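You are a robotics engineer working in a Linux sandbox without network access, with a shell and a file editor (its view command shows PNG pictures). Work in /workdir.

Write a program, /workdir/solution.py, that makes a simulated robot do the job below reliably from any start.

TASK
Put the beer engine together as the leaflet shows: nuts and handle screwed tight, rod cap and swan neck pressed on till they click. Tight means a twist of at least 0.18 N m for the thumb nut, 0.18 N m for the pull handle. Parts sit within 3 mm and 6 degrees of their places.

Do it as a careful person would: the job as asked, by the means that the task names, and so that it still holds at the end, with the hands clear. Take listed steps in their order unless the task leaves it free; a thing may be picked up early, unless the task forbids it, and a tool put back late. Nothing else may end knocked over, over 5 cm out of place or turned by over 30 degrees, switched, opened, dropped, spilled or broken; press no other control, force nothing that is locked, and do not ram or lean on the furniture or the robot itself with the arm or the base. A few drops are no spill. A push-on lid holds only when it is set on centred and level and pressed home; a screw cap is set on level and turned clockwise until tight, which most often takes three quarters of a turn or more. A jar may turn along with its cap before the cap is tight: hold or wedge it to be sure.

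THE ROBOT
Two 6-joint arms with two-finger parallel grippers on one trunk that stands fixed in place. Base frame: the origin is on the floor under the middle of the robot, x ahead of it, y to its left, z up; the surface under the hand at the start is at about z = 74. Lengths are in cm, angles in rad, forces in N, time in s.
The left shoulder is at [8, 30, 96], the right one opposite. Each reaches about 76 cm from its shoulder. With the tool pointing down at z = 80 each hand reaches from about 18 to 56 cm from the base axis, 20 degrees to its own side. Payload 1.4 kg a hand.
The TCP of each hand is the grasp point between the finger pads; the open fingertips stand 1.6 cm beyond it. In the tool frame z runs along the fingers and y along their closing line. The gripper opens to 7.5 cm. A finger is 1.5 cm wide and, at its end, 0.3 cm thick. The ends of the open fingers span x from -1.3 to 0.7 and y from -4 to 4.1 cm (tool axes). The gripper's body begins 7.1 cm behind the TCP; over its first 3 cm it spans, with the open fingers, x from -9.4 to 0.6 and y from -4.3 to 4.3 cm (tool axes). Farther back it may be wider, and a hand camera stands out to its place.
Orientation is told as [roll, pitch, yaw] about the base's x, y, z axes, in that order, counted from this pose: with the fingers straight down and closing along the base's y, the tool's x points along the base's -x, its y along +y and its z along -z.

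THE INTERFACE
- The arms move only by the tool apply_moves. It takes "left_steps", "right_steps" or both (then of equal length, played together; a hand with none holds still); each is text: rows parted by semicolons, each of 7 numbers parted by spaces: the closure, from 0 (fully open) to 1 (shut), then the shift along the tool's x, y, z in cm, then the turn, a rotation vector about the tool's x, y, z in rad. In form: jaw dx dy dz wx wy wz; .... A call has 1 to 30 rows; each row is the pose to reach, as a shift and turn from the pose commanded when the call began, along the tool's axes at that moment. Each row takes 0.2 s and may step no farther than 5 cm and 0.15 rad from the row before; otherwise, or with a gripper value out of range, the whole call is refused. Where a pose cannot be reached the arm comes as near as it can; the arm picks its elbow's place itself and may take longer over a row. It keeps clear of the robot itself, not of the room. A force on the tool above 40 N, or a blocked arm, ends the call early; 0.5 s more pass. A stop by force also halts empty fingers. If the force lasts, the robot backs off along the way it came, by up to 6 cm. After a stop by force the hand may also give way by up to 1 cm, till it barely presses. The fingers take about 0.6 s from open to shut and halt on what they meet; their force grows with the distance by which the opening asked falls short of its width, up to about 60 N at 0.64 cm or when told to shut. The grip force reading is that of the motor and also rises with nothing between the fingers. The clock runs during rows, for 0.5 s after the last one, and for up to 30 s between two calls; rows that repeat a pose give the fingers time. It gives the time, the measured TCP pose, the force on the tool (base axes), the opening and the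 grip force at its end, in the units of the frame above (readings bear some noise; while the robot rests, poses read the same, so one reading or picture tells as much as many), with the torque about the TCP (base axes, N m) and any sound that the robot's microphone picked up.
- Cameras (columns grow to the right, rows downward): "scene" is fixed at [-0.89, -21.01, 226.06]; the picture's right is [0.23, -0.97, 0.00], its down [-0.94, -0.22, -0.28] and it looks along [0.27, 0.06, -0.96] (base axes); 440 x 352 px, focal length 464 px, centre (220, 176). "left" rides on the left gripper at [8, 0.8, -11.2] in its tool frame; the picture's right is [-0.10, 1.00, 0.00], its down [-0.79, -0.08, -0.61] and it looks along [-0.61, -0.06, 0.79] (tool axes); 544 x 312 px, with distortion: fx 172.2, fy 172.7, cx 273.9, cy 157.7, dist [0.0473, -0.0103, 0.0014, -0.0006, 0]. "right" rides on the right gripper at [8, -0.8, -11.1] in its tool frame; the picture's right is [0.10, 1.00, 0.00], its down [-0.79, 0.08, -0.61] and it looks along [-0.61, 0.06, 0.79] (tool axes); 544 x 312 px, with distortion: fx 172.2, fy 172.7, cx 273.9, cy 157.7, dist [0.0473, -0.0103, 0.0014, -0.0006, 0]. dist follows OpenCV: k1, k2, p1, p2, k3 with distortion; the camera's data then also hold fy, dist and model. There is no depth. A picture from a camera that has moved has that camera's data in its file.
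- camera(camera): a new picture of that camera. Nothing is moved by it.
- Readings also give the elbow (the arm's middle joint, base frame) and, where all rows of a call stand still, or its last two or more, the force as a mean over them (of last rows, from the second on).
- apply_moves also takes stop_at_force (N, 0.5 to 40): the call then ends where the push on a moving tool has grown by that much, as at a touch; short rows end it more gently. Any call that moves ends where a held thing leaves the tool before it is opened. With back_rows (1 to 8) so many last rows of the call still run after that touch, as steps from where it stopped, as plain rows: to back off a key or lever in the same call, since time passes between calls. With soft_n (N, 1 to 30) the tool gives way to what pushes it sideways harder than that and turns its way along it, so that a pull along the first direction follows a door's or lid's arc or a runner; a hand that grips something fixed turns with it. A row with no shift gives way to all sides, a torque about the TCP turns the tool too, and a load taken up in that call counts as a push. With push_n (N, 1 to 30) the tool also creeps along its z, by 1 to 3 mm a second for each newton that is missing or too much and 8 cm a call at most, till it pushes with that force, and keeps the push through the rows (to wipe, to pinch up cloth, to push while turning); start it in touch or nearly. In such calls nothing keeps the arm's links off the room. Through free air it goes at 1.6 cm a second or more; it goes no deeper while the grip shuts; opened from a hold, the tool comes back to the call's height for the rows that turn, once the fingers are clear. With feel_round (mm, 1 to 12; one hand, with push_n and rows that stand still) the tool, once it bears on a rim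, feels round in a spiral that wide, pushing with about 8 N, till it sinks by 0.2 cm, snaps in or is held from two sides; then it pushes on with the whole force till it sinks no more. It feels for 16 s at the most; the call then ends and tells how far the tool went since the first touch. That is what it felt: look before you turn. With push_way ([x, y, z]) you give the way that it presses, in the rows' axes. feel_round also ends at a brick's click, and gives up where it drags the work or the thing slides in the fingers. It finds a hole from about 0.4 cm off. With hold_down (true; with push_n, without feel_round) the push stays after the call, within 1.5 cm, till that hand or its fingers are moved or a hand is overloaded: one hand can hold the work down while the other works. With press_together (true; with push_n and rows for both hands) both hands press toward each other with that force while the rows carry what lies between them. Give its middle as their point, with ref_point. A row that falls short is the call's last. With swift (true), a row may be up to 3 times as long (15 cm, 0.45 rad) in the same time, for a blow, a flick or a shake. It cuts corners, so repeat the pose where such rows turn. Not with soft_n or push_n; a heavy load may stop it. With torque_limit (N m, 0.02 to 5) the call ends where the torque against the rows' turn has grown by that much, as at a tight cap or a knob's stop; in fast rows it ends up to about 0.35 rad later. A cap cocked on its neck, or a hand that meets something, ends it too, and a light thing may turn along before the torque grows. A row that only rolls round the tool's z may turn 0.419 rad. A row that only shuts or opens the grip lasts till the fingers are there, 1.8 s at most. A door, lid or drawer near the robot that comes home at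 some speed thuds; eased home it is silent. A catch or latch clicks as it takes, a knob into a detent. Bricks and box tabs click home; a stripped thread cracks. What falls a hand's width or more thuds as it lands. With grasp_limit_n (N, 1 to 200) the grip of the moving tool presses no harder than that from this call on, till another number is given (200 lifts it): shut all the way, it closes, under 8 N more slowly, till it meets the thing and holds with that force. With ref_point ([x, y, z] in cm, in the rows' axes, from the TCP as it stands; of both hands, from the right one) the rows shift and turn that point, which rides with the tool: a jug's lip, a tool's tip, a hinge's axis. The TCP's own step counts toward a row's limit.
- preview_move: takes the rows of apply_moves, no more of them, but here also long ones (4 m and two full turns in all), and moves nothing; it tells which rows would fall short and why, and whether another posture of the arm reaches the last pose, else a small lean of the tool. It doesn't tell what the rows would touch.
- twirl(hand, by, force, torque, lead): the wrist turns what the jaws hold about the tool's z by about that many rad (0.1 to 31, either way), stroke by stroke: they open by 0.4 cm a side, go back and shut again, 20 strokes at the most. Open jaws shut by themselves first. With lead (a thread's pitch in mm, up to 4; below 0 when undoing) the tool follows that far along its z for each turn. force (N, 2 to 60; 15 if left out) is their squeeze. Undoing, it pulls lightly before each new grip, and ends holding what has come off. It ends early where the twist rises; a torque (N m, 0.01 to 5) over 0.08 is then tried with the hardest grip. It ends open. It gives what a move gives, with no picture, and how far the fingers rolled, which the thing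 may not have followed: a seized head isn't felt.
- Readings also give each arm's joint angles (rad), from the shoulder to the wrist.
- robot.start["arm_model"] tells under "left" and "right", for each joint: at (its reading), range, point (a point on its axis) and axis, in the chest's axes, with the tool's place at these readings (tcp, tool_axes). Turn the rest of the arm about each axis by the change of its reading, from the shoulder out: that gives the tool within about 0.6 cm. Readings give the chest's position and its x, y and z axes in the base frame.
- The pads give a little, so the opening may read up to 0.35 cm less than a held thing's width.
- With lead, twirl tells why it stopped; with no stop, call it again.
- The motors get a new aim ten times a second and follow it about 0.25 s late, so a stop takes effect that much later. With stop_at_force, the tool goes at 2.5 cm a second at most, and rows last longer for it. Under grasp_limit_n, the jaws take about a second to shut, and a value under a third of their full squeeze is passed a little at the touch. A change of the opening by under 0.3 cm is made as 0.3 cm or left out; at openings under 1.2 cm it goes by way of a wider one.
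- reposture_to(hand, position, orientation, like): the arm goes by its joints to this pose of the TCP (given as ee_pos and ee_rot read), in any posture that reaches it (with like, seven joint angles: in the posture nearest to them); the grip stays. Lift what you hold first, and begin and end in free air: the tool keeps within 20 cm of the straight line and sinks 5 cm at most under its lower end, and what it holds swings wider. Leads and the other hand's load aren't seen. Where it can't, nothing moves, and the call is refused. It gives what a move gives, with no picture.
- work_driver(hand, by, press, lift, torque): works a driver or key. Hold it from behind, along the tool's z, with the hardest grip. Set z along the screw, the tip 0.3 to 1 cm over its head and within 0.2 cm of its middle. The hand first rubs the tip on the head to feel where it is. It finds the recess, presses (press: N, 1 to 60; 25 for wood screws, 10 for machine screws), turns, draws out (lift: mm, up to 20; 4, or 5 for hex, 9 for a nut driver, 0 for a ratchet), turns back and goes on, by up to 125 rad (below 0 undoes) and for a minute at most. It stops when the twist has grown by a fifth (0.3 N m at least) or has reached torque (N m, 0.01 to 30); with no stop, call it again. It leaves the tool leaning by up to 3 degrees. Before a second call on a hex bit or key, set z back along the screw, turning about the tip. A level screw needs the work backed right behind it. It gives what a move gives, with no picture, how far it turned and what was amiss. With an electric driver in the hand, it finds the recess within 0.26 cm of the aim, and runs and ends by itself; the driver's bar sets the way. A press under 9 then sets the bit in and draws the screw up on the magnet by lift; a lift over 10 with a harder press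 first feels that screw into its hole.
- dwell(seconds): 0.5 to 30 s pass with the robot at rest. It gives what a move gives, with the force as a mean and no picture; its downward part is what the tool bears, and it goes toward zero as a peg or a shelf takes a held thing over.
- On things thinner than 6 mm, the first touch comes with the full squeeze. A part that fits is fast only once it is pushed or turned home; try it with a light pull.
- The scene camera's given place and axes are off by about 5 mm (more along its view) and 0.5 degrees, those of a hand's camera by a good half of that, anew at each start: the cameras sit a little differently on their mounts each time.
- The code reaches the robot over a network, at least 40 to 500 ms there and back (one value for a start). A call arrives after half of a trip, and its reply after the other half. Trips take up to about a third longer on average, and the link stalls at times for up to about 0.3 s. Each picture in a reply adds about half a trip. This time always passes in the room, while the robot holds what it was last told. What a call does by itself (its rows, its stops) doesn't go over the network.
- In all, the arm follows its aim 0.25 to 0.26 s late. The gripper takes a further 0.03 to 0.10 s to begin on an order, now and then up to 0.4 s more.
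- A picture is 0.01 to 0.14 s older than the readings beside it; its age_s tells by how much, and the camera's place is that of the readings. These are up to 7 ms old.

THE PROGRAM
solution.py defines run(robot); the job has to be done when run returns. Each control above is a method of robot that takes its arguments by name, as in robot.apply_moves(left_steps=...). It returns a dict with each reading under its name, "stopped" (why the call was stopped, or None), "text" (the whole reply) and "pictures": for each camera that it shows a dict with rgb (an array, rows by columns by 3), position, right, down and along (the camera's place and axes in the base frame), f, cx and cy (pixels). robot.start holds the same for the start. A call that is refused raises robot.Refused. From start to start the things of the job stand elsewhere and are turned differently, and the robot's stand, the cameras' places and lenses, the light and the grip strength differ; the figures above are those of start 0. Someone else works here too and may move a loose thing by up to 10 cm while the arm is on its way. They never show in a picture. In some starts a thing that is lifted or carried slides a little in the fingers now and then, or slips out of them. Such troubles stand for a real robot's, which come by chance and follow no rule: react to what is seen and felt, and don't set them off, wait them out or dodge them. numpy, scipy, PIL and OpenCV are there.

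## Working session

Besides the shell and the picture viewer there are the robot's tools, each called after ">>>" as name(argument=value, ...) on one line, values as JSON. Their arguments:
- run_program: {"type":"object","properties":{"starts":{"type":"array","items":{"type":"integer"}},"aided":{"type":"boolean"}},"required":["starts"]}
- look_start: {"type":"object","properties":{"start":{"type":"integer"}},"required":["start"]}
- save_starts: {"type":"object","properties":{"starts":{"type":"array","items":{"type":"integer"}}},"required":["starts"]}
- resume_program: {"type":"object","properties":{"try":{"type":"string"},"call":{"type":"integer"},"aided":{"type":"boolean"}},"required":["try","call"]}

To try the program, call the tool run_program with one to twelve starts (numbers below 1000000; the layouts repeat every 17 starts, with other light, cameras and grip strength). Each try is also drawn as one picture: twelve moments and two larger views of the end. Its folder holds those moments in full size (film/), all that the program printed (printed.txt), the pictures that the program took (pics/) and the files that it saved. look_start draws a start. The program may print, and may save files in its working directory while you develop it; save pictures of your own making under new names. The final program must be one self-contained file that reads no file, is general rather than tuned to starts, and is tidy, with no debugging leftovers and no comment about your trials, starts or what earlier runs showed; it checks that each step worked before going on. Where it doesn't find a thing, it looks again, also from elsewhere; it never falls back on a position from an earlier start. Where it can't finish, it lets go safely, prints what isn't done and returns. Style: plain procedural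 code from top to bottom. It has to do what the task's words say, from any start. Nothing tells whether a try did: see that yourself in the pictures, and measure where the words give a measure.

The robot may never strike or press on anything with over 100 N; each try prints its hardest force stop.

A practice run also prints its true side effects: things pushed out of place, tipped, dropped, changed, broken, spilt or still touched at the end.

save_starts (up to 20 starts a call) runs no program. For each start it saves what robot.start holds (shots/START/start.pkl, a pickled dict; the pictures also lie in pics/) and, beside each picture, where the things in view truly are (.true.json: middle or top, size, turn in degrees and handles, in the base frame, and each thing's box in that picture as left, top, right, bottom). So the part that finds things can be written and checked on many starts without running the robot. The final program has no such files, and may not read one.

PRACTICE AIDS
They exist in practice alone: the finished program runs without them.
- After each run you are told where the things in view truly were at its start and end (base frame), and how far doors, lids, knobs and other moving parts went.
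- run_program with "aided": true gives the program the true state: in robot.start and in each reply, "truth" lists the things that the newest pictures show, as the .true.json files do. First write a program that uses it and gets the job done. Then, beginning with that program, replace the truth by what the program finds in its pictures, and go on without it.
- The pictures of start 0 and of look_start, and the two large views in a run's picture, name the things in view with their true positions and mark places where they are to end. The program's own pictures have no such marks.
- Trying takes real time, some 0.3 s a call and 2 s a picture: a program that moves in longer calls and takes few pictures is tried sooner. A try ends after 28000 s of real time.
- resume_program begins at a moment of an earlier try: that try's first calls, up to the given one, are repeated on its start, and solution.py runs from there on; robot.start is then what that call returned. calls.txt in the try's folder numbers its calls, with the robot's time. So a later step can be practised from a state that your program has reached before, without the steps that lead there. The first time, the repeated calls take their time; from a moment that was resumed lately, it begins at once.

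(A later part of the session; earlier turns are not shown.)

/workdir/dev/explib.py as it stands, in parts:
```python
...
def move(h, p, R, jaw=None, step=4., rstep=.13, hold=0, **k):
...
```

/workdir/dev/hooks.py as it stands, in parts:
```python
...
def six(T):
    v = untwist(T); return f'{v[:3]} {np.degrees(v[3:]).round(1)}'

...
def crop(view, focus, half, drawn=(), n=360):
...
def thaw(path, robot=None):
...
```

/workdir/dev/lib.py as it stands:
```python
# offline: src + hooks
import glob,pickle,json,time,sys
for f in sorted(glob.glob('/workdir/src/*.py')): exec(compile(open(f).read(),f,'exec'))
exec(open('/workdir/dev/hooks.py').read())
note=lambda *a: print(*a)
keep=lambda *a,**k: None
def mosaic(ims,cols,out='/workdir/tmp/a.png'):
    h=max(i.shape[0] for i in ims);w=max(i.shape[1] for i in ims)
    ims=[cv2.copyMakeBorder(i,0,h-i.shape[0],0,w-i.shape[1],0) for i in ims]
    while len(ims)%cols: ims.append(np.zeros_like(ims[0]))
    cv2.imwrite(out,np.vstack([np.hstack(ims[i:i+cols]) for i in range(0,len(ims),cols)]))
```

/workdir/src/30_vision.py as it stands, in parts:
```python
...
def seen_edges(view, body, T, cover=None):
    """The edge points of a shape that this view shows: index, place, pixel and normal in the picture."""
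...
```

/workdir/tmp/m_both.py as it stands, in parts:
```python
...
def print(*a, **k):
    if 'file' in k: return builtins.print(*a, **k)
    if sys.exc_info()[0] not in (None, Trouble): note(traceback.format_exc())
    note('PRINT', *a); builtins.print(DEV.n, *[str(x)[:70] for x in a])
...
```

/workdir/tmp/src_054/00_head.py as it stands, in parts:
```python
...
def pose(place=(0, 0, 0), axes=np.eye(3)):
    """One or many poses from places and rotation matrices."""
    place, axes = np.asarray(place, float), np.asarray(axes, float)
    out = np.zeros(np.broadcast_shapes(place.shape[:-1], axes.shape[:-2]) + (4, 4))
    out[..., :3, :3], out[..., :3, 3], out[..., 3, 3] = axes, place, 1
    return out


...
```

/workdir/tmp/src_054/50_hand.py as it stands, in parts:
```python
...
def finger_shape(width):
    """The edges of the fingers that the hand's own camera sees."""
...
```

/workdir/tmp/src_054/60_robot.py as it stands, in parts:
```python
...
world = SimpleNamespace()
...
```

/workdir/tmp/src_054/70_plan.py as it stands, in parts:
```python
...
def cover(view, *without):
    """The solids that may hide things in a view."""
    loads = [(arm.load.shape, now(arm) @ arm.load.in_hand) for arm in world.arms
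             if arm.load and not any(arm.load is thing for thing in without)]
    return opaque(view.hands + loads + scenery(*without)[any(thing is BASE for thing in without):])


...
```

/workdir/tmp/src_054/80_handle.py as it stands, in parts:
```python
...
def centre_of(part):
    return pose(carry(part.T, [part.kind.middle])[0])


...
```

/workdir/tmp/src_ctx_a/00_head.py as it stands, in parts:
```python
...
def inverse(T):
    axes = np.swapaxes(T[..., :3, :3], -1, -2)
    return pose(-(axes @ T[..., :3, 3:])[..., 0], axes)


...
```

```bash
cd /workdir && python3 dev/lg.py 54:43 904 950; python3 dev/lg.py 54:55 76 200 | cut -c1-135
```

```text
== 054_start43
904 CHECK rod cap [.02 .04 14.65] z[. -.1] yaw0.0 sc [.31 .45] e-t [.1 -.01 -.09] tt 0 z [88.7, 90.5]
904 STEP 10 pivot pin (378, 191)
904 PLAN pivot pin right score .39 final True width 1.64 tilt 79 az 49 G [.82 . 6.62]
917 load .26 [28] e-t [.34 -.22 .1] tt 89 z [77.9, 79.5]
920 load .25 [28] e-t [.69 -.18 -.22] tt 90 z [87.6, 89.8]
922 INHAND pivot pin [-.29 -. .39] [-.1 -4.9 -.3]
922 m [8.81 -2.96 14.75] z[-5.2 -57.] yaw-5.7 sc [.52 .41 .42 .32] e-t [1.14 -.01 -.04] tt 90 z [87.6, 89.8] 
925 m [8.66 -2.26 14.62] z[.3 -57.3] yaw0.3 sc [.55 .37 .41 .13] e-t [1.12 .14 -.08] tt 88 z [87.5, 89.9] 
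928 m [8.66 -2.33 14.75] z[.4 -57.3] yaw0.4 sc [.55 .36 .42 .15] e-t [1.15 .14 -.05] tt 88 z [87.7, 90.0] 
932 m [8.31 -1.11 14.6] z[.8 -57.3] yaw0.9 sc [.55 .26 .41 .14] e-t [1.27 .17 -.17] tt 88 z [87.6, 90.0] 
945 m [8.09 2.49 14.58] z[.9 -57.3] yaw1.1 sc [.53 .29 .41 .15] e-t [1.27 .38 -.28] tt 88 z [87.7, 90.0] 
945 SEATED pivot pin -.1 [8.09 2.49 14.58] z[.9 -57.3] yaw1.1
950 CHECK pivot pin [8.55 2.35 14.7] z[. -57.3] yaw0.0 sc [.14 .17] e-t [1.13 -.04 -.15] tt 92 z [87.6, 89.9]
950 STEP 11 drip catcher (378, 195)
950 PLAN drip catcher left score .39 final True width 5.6 tilt 52 az -78 G [-1.34 -. 2.2]
== 054_start55
76 calibrated 28 engine [57.21 2.47 74.] -90.11383550043327 [(array([.18, -.12, -.36, -.4 , -1.52, -1.59]), array([-.16, .8 , -.21])), 
76 STEP 0 sealing ring (315, 102)
76 PLAN sealing ring left score .23 final True width .53 tilt 55 az -94 G [-.95 -2.63 1.51]
86  . l 1 {'grasp_limit_n': 6} at [22.08 -9.95 3.97] F [-1 1 0] w .67 grip 22.9 
87  . l 1 {'grasp_limit_n': 15} at [22.08 -9.95 3.97] F [-1 2 1] w .67 grip 23.2 
89 load .43 [79] e-t [-.03 -.44 .12] tt 1 z [79.1, 79.7]
92 load .50 [74] e-t [.26 -.25 .11] tt 7 z [79.0, 80.5]
94 INHAND sealing ring [-.37 . -.24] [-.3 1.3 .5]
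94 m [-.16 .21 5.4] z[-1.2 6.5] yaw-.2 sc [.39 .51 .5 .44] e-t [.35 -.26 -.15] tt 7 z [79.0, 80.5] 
97 m [-.15 .14 4.46] z[-2.5 6.4] yaw0.4 sc [.35 .5 .5 .55] e-t [.29 -.27 -.09] tt 7 z [78.0, 79.5] 
103 m [-.04 .33 3.95] z[-3. 7.3] yaw0.2 sc [.36 .46 .49 .42] e-t [.38 -.28 -.1] tt 8 z [77.5, 79.2] 
106 m [.03 .26 4.24] z[-3.4 7.] yaw0.1 sc [.36 .47 .5 .6] e-t [.3 -.24 -.11] tt 8 z [77.7, 79.4] 
109 m [-.29 .39 4.4] z[-2. 6.3] yaw0.2 sc [.36 .51 .49 .46] e-t [.33 -.23 -.05] tt 7 z [78.0, 79.5] 
115 m [-.26 .48 4.] z[-3. 6.4] yaw0.3 sc [.38 .5 .5 .48] e-t [.32 -.25 -.05] tt 8 z [77.5, 79.1] 
118 m [-.14 .03 4.17] z[-2.2 6.5] yaw0.1 sc [.32 .49 .49 .49] e-t [.27 -.28 -.08] tt 8 z [77.7, 79.3] 
123 m [-.08 .23 3.99] z[-3.2 6.4] yaw0.2 sc [.38 .49 .5 .49] e-t [.28 -.23 -.06] tt 8 z [77.5, 79.1] 
126 m [.1 .51 4.51] z[-3.2 6.4] yaw0.3 sc [.38 .5 .5 .63] e-t [.35 -.22 -.04] tt 7 z [78.1, 79.6] 
129 m [.03 .45 4.19] z[-1.4 6.6] yaw0.3 sc [.35 .52 .51 .45] e-t [.3 -.25 -.06] tt 7 z [77.8, 79.3] 
135 m [.09 .37 3.97] z[-3.2 6.9] yaw0.3 sc [.35 .52 .5 .37] e-t [.31 -.31 -.08] tt 8 z [77.5, 79.2] 
138 m [-.09 .03 4.41] z[-3.5 6.5] yaw0.1 sc [.33 .51 .49 .58] e-t [.27 -.32 -.04] tt 8 z [77.9, 79.5] 
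141 m [-.46 .11 4.21] z[-1.4 6.4] yaw0.2 sc [.34 .5 .5 .47] e-t [.36 -.26 -.15] tt 7 z [77.8, 79.3] 
147 m [-.26 .3 3.98] z[-2.9 6.6] yaw0.1 sc [.39 .52 .5 .46] e-t [.34 -.36 -.08] tt 8 z [77.5, 79.1] 
150 m [.16 .13 4.24] z[-2.2 6.4] yaw-.2 sc [.34 .5 .5 .43] e-t [.27 -.28 -.11] tt 7 z [77.8, 79.3] 
156 m [.15 .16 3.98] z[-3.2 6.7] yaw0.3 sc [.37 .52 .51 .43] e-t [.3 -.27 -.07] tt 8 z [77.5, 79.1] 
159 m [.22 .4 4.57] z[-3.3 6.7] yaw0.3 sc [.35 .53 .51 .55] e-t [.34 -.34 -.09] tt 8 z [78.1, 79.7] 
162 m [-.14 .42 4.16] z[-1.6 6.8] yaw-.2 sc [.37 .55 .51 .41] e-t [.26 -.28 -.09] tt 7 z [77.8, 79.3] 
168 m [-.15 .39 3.97] z[-3.3 6.9] yaw0.2 sc [.38 .54 .51 .42] e-t [.33 -.37 -.08] tt 8 z [77.5, 79.1] 
171 m [-.34 .03 4.3] z[-2.8 6.5] yaw0.1 sc [.33 .49 .51 .42] e-t [.28 -.38 -.15] tt 7 z [77.9, 79.4] 
174 m [-.35 -.05 4.07] z[-2.4 6.5] yaw0.5 sc [.36 .51 .51 .47] e-t [.3 -.36 -.08] tt 7 z [77.7, 79.2] 
180 m [-.23 .04 3.98] z[-2.8 6.5] yaw0.3 sc [.35 .5 .51 .49] e-t [.28 -.39 -.07] tt 7 z [77.6, 79.1] 
183 m [.27 .3 4.35] z[-2.9 6.5] yaw0.1 sc [.38 .52 .51 .57] e-t [.24 -.29 -.1] tt 7 z [77.9, 79.4] 
189 m [.21 .26 3.98] z[-2.8 6.6] yaw0.2 sc [.38 .52 .52 .47] e-t [.3 -.33 -.08] tt 7 z [77.6, 79.1] 
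192 m [-.2 .06 4.18] z[-1.9 6.4] yaw0.1 sc [.35 .54 .5 .48] e-t [.3 -.22 -.08] tt 7 z [77.8, 79.2] 
195 m [-.35 .42 4.17] z[-2. 6.4] yaw0.2 sc [.38 .55 .5 .46] e-t [.26 -.27 -.08] tt 7 z [77.8, 79.2] 
```

```bash
cd /workdir && cat tmp/cl.py; OMP_NUM_THREADS=1 python3 tmp/cl.py '054_start55/ck/0135_v_measure*'; python3 dev/lg.py 54:55 129 136 all | cut -c1-135;  python3 dev/lg.py 54:55 200 502 | grep -v " m \[" | cut -c1-135; python3 dev/lg.py 54:43 932 946 all | cut -c1-100; grep -h "PLAN sealing.*True" runs/05[24]*/log.txt | cut -c1-130
```

```text
exec(open("/workdir/dev/lib.py").read())
for pat in sys.argv[1:]:
    d=thaw(sorted(glob.glob('runs/'+pat))[0]); part,v=d['part'],d['views'][0]; arm=v.arm
    print(pat,'cam',v.T[:3,3],'tool',v.tool[:3,3],'q',angles(arm,v.tool),'slack',slack(arm,angles(arm,v.tool)))
    q=angles(arm,v.tool[None])
    for name,b,T in [('room',ROOM,np.eye(4)),('base',BASE,world.engine)]+[(t.name,t.shape,t.T) for t in world.things]:
        body=gather([(b,T)]); P=carry(v.tool,jaw_balls(arm,arm.width))
        g=np.array([gaps(body,p[None,None],r,5)[0] for p,r in zip(P,arm.balls[:,3])]); c,r=limb_balls(arm,q)
        g2=gaps(body,c,r,5)[0]
        if min(g.min(),g2)<2.5: print('  ',name,round(g.min(),2),arm.balls[g.argmin()],'limb',round(g2,2))
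    print('  ',[(t['name'],t['centre'],t['yaw'],t['tilt']) for n in ('pump clip','peg board') for t in DEV.truth[n]])
054_start55/ck/0135_v_measure* cam [55.74 16.97 79.11] tool [55.11  3.48 79.3 ] q [-0.31  1.2   0.84  0.8  -0.93  1.05] slack 0.19216520025515305
   base 0.46 [0.33 0.19 1.4  0.19 1.  ] limb 5.0
   sealing ring -0.15 [0.4  0.25 0.35 0.25 1.  ] limb 5.0
   [('pump clip', [63.1, -27.4, 78.2], -146.0, 0), ('peg board', [50.0, -26.5, 75.7], -90.0, 0)]
== 054_start55
129 m [.03 .45 4.19] z[-1.4 6.6] yaw0.3 sc [.35 .52 .51 .45] e-t [.3 -.25 -.06] tt 7 z [77.8, 79.3] 
130  . l 4 at [-.9 -2.2 5.18] F [-6 2 4] w .67 
131  . l 2 at [-.91 -2.19 5.17] F [-5 3 5] w .67 
132  . l 2 at [-.92 -2.15 5.23] F [-5 3 9] w .67 
133  . l 1 at [-.93 -2.12 5.27] F [1 1 11] w .64 
135 m [.09 .37 3.97] z[-3.2 6.9] yaw0.3 sc [.35 .52 .5 .37] e-t [.31 -.31 -.08] tt 8 z [77.5, 79.2] 
136  . l 6 at [-1.25 -2.41 5.65] F [-5 1 0] w .64 
== 054_start55
242 PRINT sealing ring: the sealing ring does not find its way in
244 load .52 [73] e-t [.39 -.15 -.08] tt 7 z [78.9, 80.4]
247 load .52 [72] e-t [.06 -.37 .17] tt 7 z [79.0, 80.3]
249 INHAND sealing ring [-.34 -.05 -.2] [-.1 1.3 .6]
412 PRINT sealing ring: the sealing ring does not find its way in
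414 load .50 [76] e-t [.21 -.05 -.04] tt 7 z [78.7, 80.0]
420  . l 1 at [12.6 -29.56 1.61] F [-3 5 5] w 1.74  the force on the tool passed its limit at 50 N 
420 PRINT sealing ring: the left arm  the force on the tool passed its limit at 50 N 
429 ATSEAT sealing ring [-.01 -.02 3.1] z[-.3 -.2] yaw0.1 score .30 merit .16 e-t [26.59 12.39 2.12] tt 0 z [74.0, 74.5]
466 AGAIN sealing ring [30.4 -9.5 74.4] tilt 0 yaw 29 merit .64 sure True err [-.2 .4 .2] tt 0 yaw -80.0 placed False
466 PLAN sealing ring left score .23 final True width .53 tilt 50 az -49 G [-.95 2.63 1.51]
477 load .49 [85] e-t [-.07 .17 .14] tt 1 z [76.3, 76.8]
480 load .42 [86] e-t [.19 -.11 .11] tt 6 z [79.0, 80.3]
482 INHAND sealing ring [.14 -. -.07] [.1 .4 .1]
495 SEATED sealing ring -.04 [.27 -.13 3.48] z[4.8 -4.9] yaw35.2
500 CHECK sealing ring [-.03 .05 2.05] z[-.1 -.1] yaw-.0 sc [.52 .37] e-t [.22 .02 -.1] tt 0 z [76.2, 76.7]
502 CHECK sealing ring [-.03 .06 2.04] z[-. -.] yaw-.0 sc [.5 .36] e-t [.23 .02 -.11] tt 0 z [76.2, 76.7]
502 STEP 1 inlet poppet (315, 157)
502 PLAN inlet poppet left score .74 final True width 1.28 tilt 55 az -75 G [-1. . 3.13]
== 054_start43
932 m [8.31 -1.11 14.6] z[.8 -57.3] yaw0.9 sc [.55 .26 .41 .14] e-t [1.27 .17 -.17] tt 88 z [87.6, 9
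933  . r 4 at [9.77 -7.78 15.15] F [-4 -1 1] w 1.67 
934  . r 3 at [9.76 -7.18 15.08] F [-2 0 1] w 1.67 
935  . r 5 at [9.75 -6.47 15.14] F [-4 0 0] w 1.67 
936  . r 5 at [9.78 -5.95 15.18] F [-5 -1 1] w 1.67 
937  . r 4 at [9.76 -5.22 15.14] F [-5 0 1] w 1.67 
938  . r 5 at [9.69 -4.71 15.1] F [-6 0 2] w 1.67 
939  . r 1 at [9.71 -4.55 15.08] F [-3 -1 0] w 1.67 
940  . r 1 at [9.77 -4.53 15.09] F [-5 -1 1] w 1.67 
941  . r 1 at [9.77 -4.53 15.1] F [-6 -2 -1] w 1.67 
942  . r 1 at [9.75 -4.52 15.02] F [-16 -3 1] w 1.67 
943  . r 1 at [9.76 -4.53 15.02] F [-14 -1 0] w 1.67 
945 m [8.09 2.49 14.58] z[.9 -57.3] yaw1.1 sc [.53 .29 .41 .15] e-t [1.27 .38 -.28] tt 88 z [87.7, 9
945 SEATED pivot pin -.1 [8.09 2.49 14.58] z[.9 -57.3] yaw1.1
946  . r 1 at [9.57 -4.51 15.1] F [-3 -1 -1] w 1.67 
[78 181s 662r] PLAN sealing ring left score 0.12 final True width 0.53 tilt 50 az -49 G [-0.95  2.63  1.51]
[78 199s 661r] PLAN sealing ring left score 0.10 final True width 0.53 tilt 60 az -46 G [-1.05  2.63  1.34]
[77 177s 676r] PLAN sealing ring left score 0.27 final True width 0.53 tilt 50 az -49 G [-0.95  2.63  1.51]
[87 184s 685r] PLAN sealing ring left score 0.14 final True width 0.53 tilt 50 az -49 G [-0.95  2.63  1.51]
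[70 174s 642r] PLAN sealing ring left score 0.29 final True width 0.53 tilt 55 az -94 G [-0.95 -2.63  1.51]
[72 188s 660r] PLAN sealing ring right score 0.22 final True width 0.53 tilt 53 az -40 G [-0.95  2.63  1.51]
[79 190s 685r] PLAN sealing ring left score 0.33 final True width 0.53 tilt 51 az -101 G [-0.95 -2.63  1.51]
[79 186s 654r] PLAN sealing ring left score 0.14 final True width 0.53 tilt 61 az -41 G [-1.05  2.63  1.34]
[70 164s 640r] PLAN sealing ring left score 0.11 final True width 0.53 tilt 60 az -46 G [-1.05  2.63  1.34]
[89 245s 709r] PLAN sealing ring left score 0.23 final True width 0.53 tilt 56 az -93 G [-0.95 -2.63  1.51]
[79 188s 691r] PLAN sealing ring right score 0.23 final True width 0.53 tilt 53 az -40 G [-0.95  2.63  1.51]
[70 182s 666r] PLAN sealing ring left score 0.23 final True width 0.53 tilt 50 az -49 G [-0.95  2.63  1.51]
[71 157s 639r] PLAN sealing ring right score 0.04 final True width 0.53 tilt 62 az -20 G [-1.    2.63  1.43]
[77 166s 630r] PLAN sealing ring left score 0.19 final True width 0.53 tilt 50 az -49 G [-0.95  2.63  1.51]
[76 185s 665r] PLAN sealing ring left score 0.23 final True width 0.53 tilt 55 az -94 G [-0.95 -2.63  1.51]
[466 663s 1224r] PLAN sealing ring left score 0.23 final True width 0.53 tilt 50 az -49 G [-0.95  2.63  1.51]
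[72 174s 639r] PLAN sealing ring left score 0.10 final True width 0.53 tilt 60 az -46 G [-1.05  2.63  1.34]
[71 166s 597r] PLAN sealing ring left score 0.27 final True width 0.53 tilt 50 az -49 G [-0.95  2.63  1.51]
[90 198s 682r] PLAN sealing ring left score 0.14 final True width 0.53 tilt 50 az -49 G [-0.95  2.63  1.51]
[72 173s 664r] PLAN sealing ring right score 0.04 final True width 0.53 tilt 62 az -20 G [-1.    2.63  1.43]
[80 193s 659r] PLAN sealing ring left score 0.23 final True width 0.53 tilt 55 az -94 G [-0.95 -2.63  1.51]
[71 164s 629r] PLAN sealing ring right score 0.23 final True width 0.53 tilt 53 az -40 G [-0.95  2.63  1.51]
[77 189s 657r] PLAN sealing ring left score 0.23 final True width 0.53 tilt 50 az -49 G [-0.95  2.63  1.51]
[71 160s 638r] PLAN sealing ring right score 0.21 final True width 0.53 tilt 56 az -32 G [-0.95  2.63  1.51]
[78 190s 654r] PLAN sealing ring right score 0.17 final True width 0.53 tilt 56 az -32 G [-0.95  2.63  1.51]
```

```bash
cd /workdir && cat > tmp/r1.py <<'E'
exec(open("/workdir/dev/lib.py").read())
ims=[]
for n in ('0129','0135','0189'):
    d=thaw(glob.glob(f'runs/054_start55/ck/{n}_v_measure*')[0]); part,views=d['part'],d['views']
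    for v in views:
        ims.append(crop(v,part.T[:3,3],4.5,[(finger_shape(views[0].arm.width),views[0].tool,None)],n=500))
mosaic(ims[0::2]+ims[1::2],3)
E
OMP_NUM_THREADS=1 python3 tmp/r1.py
```

```text
(no output)
```

View /workdir/tmp/a.png

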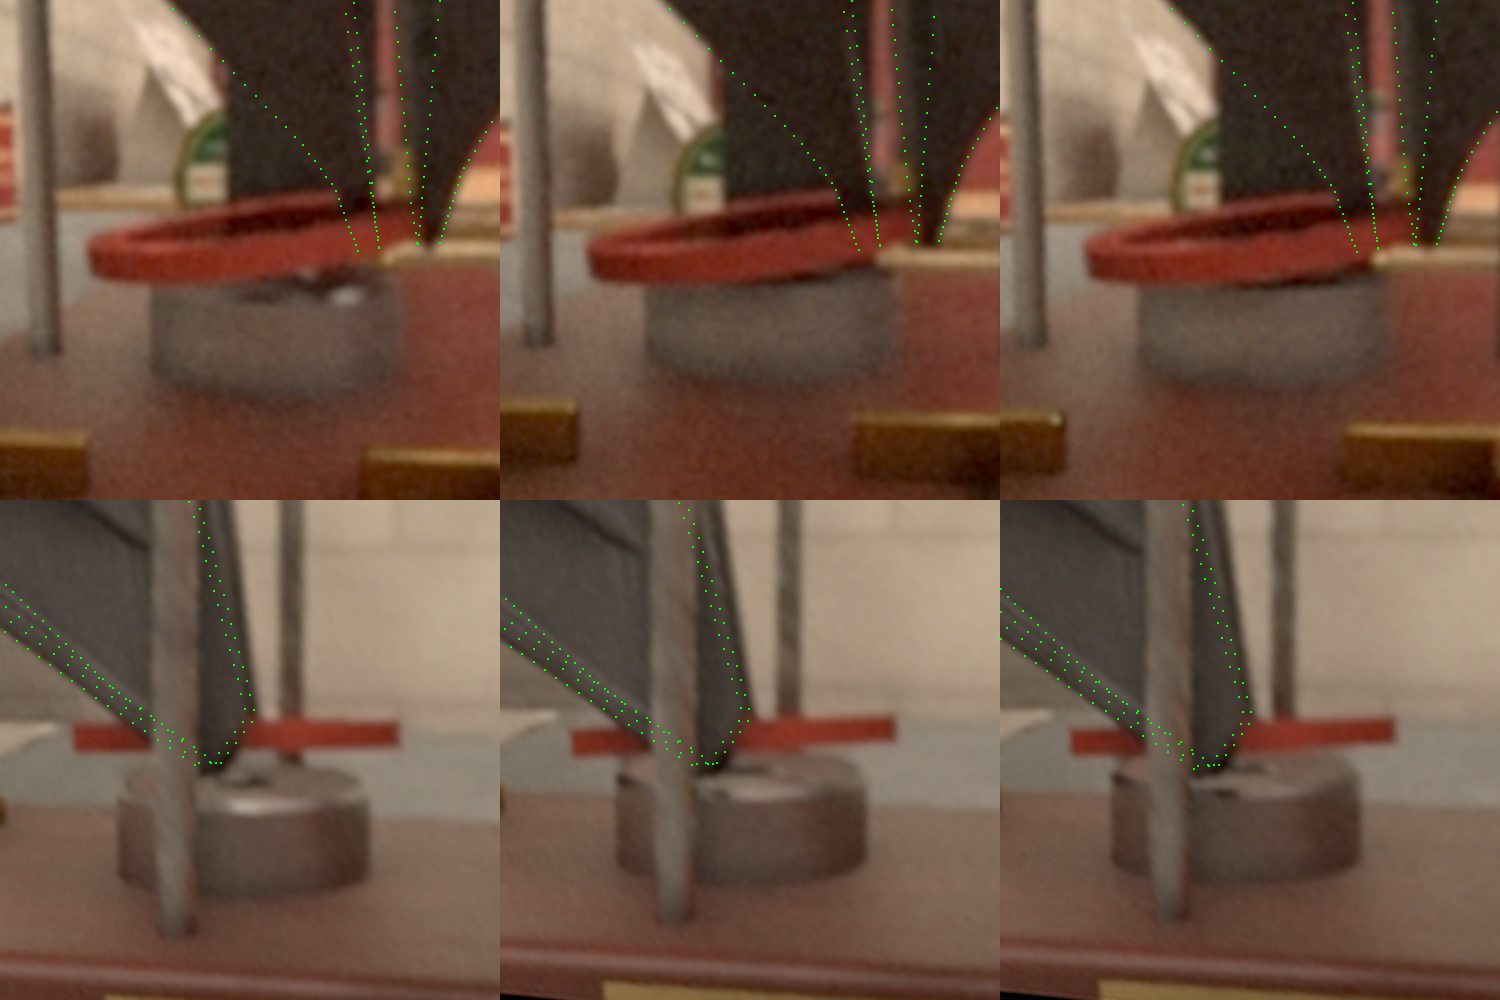

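```bash
cd /workdir && cat > tmp/r2.py <<'E'
exec(open("/workdir/dev/lib.py").read())
ims=[]
for n in ('0922','0928','0945'):
    d=thaw(glob.glob(f'runs/054_start43/ck/{n}_v_measure*')[0]); part,views=d['part'],d['views']
    for v in views:
        ims.append(crop(v,centre_of(part)[:3,3],4.5,[(part.shape,part.T,cover(v,part))],n=400))
        print(n,(inverse(world.engine)@v.T)[:3,3],six(part.in_hand@part.move.G),(part.in_hand@pose(part.kind.middle))[:3,3])
mosaic(ims[0::2]+ims[1::2],3)
E
OMP_NUM_THREADS=1 python3 tmp/r2.py; cat tmp/pin.py; grep "sight pivot" runs/054_start43/log.txt | cut -c1-170
```

```text
0922 [ 12.75 -23.04  14.99] [-0.05 -0.02  0.59] [-0.1 -4.9 -0.3] [-2.47 -0.    3.29]
0922 [-34.86  -4.35  20.72] [-0.05 -0.02  0.59] [-0.1 -4.9 -0.3] [-2.47 -0.    3.29]
0928 [ 14.42 -21.97  15.53] [-0.04 -0.02  0.59] [-0.1 -4.3 -0.4] [-2.44  0.    3.32]
0928 [-34.84  -4.35  20.72] [-0.04 -0.02  0.59] [-0.1 -4.3 -0.4] [-2.44  0.    3.32]
0945 [ 13.98 -17.18  15.53] [-0.07 -0.07  0.66] [ 0.3 -3.9 -0.3] [-2.44 -0.08  3.41]
0945 [-34.84  -4.37  20.73] [-0.07 -0.07  0.66] [ 0.3 -3.9 -0.3] [-2.44 -0.08  3.41]
import glob,re,sys,numpy as np
k=int(sys.argv[1])
for run in sorted(glob.glob('runs/05[2-4]_*')):
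    L=open(run+'/log.txt').read().split('\n'); on=False; out=[]; plan=''
    g=[l for l in L if ('CHECK rod cap' in l or 'CHECK gland' in l or 'CHECK cylinder head' in l) and 'est-true' in l]
    if not g: continue
    et=lambda l: np.array(re.search(r'est-true \[(.*?)\]',l)[1].split(),float)
    gauge=np.mean([et(l) for l in g],0)
    for l in L:
        if f'STEP {k} ' in l: on=True
        if f'STEP {k+1} ' in l: on=False
        if not on: continue
        if 'PLAN' in l: plan=re.search(r'tilt.*az -?\d+',l)[0]
        if 'est-true' in l and ' sight ' not in l:
            tag=l.split('] ')[1][0]; e=et(l)-gauge
            sc=re.search(r'scores? (\[.*?\]|\S+)',l)[1]
            out.append(f"{tag}{e[0]:+.2f}"+(re.sub(' +',' ',sc) if tag=='C' else ''))
    print(run[5:].replace('_start',':'),plan.replace('tilt ',''),' '.join(out[:4]+['..']*(len(out)>6)+out[4:][-2:]).replace('0.','.'))
[906 1544s 2342r] sight pivot pin score 0.44 [79] x [ 0.1 -0.1 -0.1  0.   0.  -0.3  0.1] stand [-0.02  0.06  0.04] est-true [ 0.02 -0.28  0.05] true tilt 90 yaw -109.0 (e
[909 1547s 2345r] sight pivot pin score 0.29 [67] x [ 0.5  0.4 -0.2 -0.  -0.1 -0.4  0.2  0.8 -0.2  0.1] stand [-0.13  0.05  0.18] est-true [ 0.07 -0.27  0.05] true tilt 9
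[911 1548s 2346r] sight pivot pin score 0.23 [43] x [ 0.2 -0.  -0.1 -0.  -0.   0.  -0.  -0.1 -0.2 -0.1 -0.1 -0.1 -0. ] stand [-0.15  0.06  0.22] est-true [ 0.08 -0.28  0.
```

View /workdir/tmp/a.png

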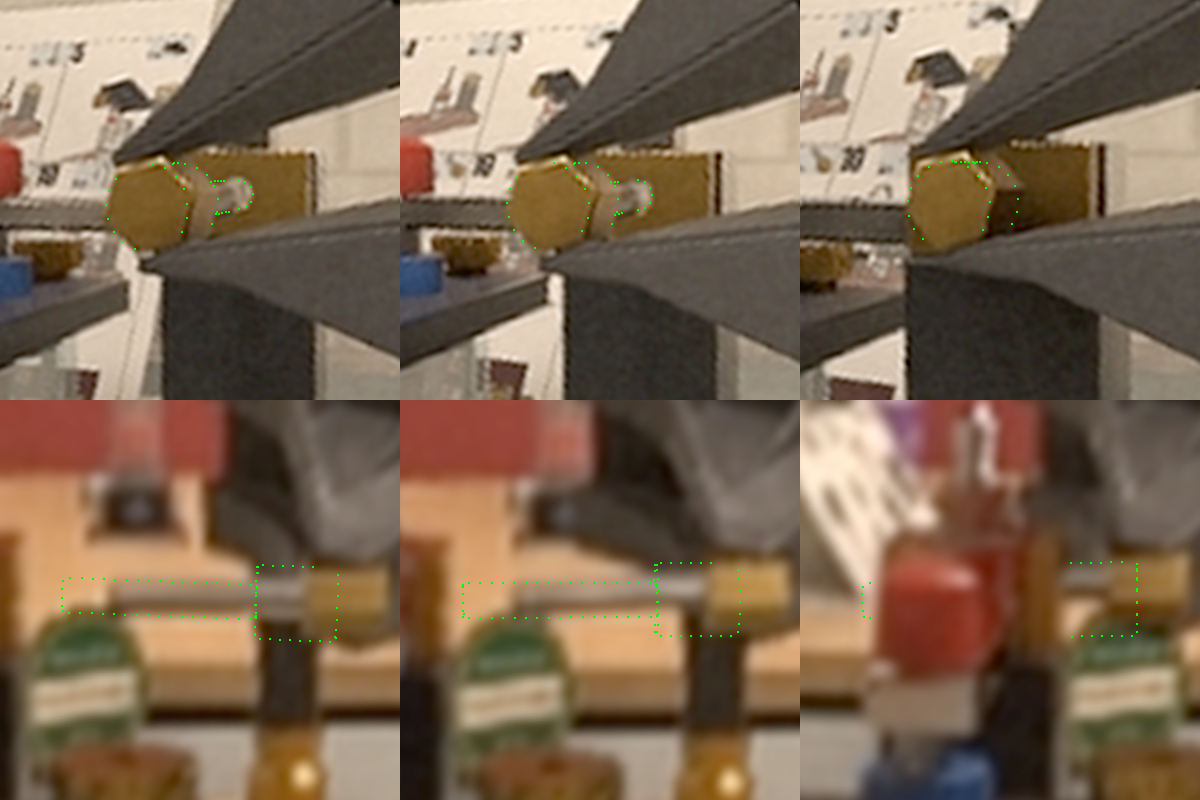

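```bash
cd /workdir && python3 tmp/errs.py 14 '05[24]' | cut -c1-170; cat > tmp/r3.py <<'E'
exec(open("/workdir/dev/lib.py").read())
ims=[]
for r in ('054_start54','054_start65','054_start60','054_start66'):
    f=sorted(glob.glob(f'runs/{r}/ck/*_v_measure_pull*'))[3]
    d=thaw(f); part,views=d['part'],d['views']
    for v in views:
        im=np.ascontiguousarray(v.rgb[:,:,::-1]); 
        for p in seen_edges(v,part.shape,part.T,cover(v,part))[2]: im[int(p[1]+.5),int(p[0]+.5)]=(0,255,0)
        ims.append(im); print(r,(inverse(world.engine)@v.T)[:3,3])
mosaic(ims,2)
E
OMP_NUM_THREADS=1 python3 tmp/r3.py
```

```text
052:18 r 65 az 70 z13. n 5 load [+0.79 +0.16] first [+0.61 +0.20] third [+0.44 +0.09] mean [+0.53 +0.17] [.26 .35 . .39 .48 .39] [ 26 161 0 634 234 189]
052:22 r 65 az 50 z n 13 load [+0.15 +0.23] first [+0.20 +0.19] third [+0.20 +0.23] mean [+0.19 +0.16] [.3 .6 . .28 .22 .11] [ 26 164 0 980 102 174]
052:23 r 60 az 60 z13. n 6 load [+0.15 +0.17] first [+0.17 +0.15] third [+0.04 +0.02] mean [+0.05 +0.07] [.14 .59 . .31 .37 .26] [ 46 192 0 896 112 182]
052:25 r 70 az 55 z n 13 load [+0.84 +0.09] first [+0.84 +0.07] third [+0.76 +0.17] mean [+0.63 +0.17] [.05 .58 . .32 .37 .29] [ 23 147 0 918 94 178]
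052:30 r 65 az 60 z n 2 load [+0.31 +0.20] first [+0.29 +0.18] third [+0.11 +0.08] mean [+0.20 +0.13] [.18 .55 . .4 .42 .34] [ 70 180 0 896 95 182]
052:30 l 65 az -0 z n 9 load [-0.24 -0.01] first [-0.25 -0.05] third [-0.35 -0.05] mean [-0.22 -0.04] [. .64 . .32 .45 .42] [ 0 150 0 670 152 74]
052:34 r 45 az 35 z13. n 6 load [+0.32 +0.13] first [+0.22 +0.18] third [+0.16 +0.16] mean [+0.18 +0.15] [.31 .52 .1 .39 .52 .35] [149 204 10 925 148 159]
052:36 l 50 az -0 z14. n 8 load [-0.24 +0.01] first [-0.25 -0.25] third [-0.30 -0.18] mean [-0.13 -0.16] [.09 .55 . .37 .5 .42] [ 12 166 0 654 148 96]
052:37 r 70 az 55 z n 7 load [+0.04 +0.55] first [+0.14 +0.48] third [+0.41 +0.51] mean [+0.16 +0.34] [.1 .51 . .38 .28 .31] [ 22 134 0 914 93 173]
052:41 r 55 az 45 z13. n 13 load [+0.24 +0.13] first [+0.24 +0.13] third [+0.18 +0.13] mean [+0.27 +0.13] [.14 .57 . .43 .53 .39] [ 36 173 0 902 215 184]
052:44 r 60 az 55 z13. n 6 load [+0.10 +0.17] first [+0.17 +0.12] third [+0.16 +0.08] mean [+0.09 +0.06] [.05 .54 . .42 .41 .29] [ 33 175 0 877 100 185]
052:45 r 45 az 35 z13. n 5 load [+0.24 -0.01] first [+0.24 +0.03] third [+0.16 -0.05] mean [+0.17 -0.05] [.33 .57 .36 .33 .49 .24] [110 195 17 924 146 186]
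052:48 r 70 az 55 z n 14 load [+0.28 +0.45] first [+0.48 +0.29] third [+0.51 +0.29] mean [+0.51 +0.27] [.14 .55 . .37 .51 .26] [ 30 161 0 880 214 182]
054:54 r 70 az 55 z n 50 load [+0.37 +0.32] first [+0.56 +0.16] third [+0.44 +0.16] mean [+0.51 +0.17] [. .45 . .45 .5 .3 ] [ 0 134 0 669 148 188]
054:55 r 55 az 55 z13. n 5 load [+0.15 +0.28] first [+0.36 +0.13] third [+0.12 +0.03] mean [+0.19 +0.11] [. .57 . .36 .44 .19] [ 2 186 0 693 210 155]
054:56 r 65 az 50 z n 5 load [+0.18 +0.08] first [+0.20 +0.07] third [+0.21 +0.06] mean [+0.18 +0.08] [. .61 . .41 .34 .27] [ 0 160 0 791 111 183]
054:59 r 70 az 55 z n 5 load [+0.66 +0.19] first [+0.65 +0.19] third [+0.36 +0.07] mean [+0.45 +0.14] [. .6 . .39 .49 .33] [ 0 158 0 721 96 186]
054:60 r 65 az 50 z n 13 load [+0.36 +0.19] first [+0.43 +0.13] third [+0.37 +0.14] mean [+0.36 +0.15] [. .6 . .38 .42 .27] [ 0 154 0 742 83 175]
054:62 r 45 az 35 z13. n 6 load [+0.18 -0.06] first [+0.09 -0.00] third [+0.10 -0.00] mean [+0.08 -0.01] [.28 .5 .41 .48 .61 .41] [ 59 195 15 681 201 194]
054:65 r 70 az 55 z n 69 load [+0.78 +0.08] first [+0.54 +0.21] third [+0.58 +0.27] mean [+0.53 +0.26] [. .64 . .44 .39 .26] [ 0 137 0 666 103 190]
054:65 l 70 az -0 z n 8 load [-0.34 -0.09] first [-0.33 +0.04] third [-0.31 +0.08] mean [-0.21 +0.07] [. .58 . .42 .48 .39] [ 0 150 0 450 158 98]
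054:66 r 55 az 35 z13. n 14 load [+0.42 -0.02] first [+0.34 +0.08] third [+0.43 +0.03] mean [+0.34 +0.04] [. .57 . .42 .57 .32] [ 0 164 0 726 206 181]
054:67 r 55 az 35 z13. n 5 load [+0.23 +0.04] first [+0.23 +0.03] third [+0.22 +0.05] mean [+0.25 +0.06] [.1 .58 . .35 .5 .22] [ 5 179 0 736 203 188]
054_start54 [20.12 -7.02 29.03]
054_start54 [-24.33 -10.93  31.51]
054_start65 [20.18 -7.11 28.98]
054_start65 [-24.54 -10.37  31.73]
054_start60 [20.01 -8.59 29.81]
054_start60 [-26.32 -11.59  23.85]
054_start66 [ 18.08 -10.57  32.04]
054_start66 [-26.27 -11.58  23.96]
```

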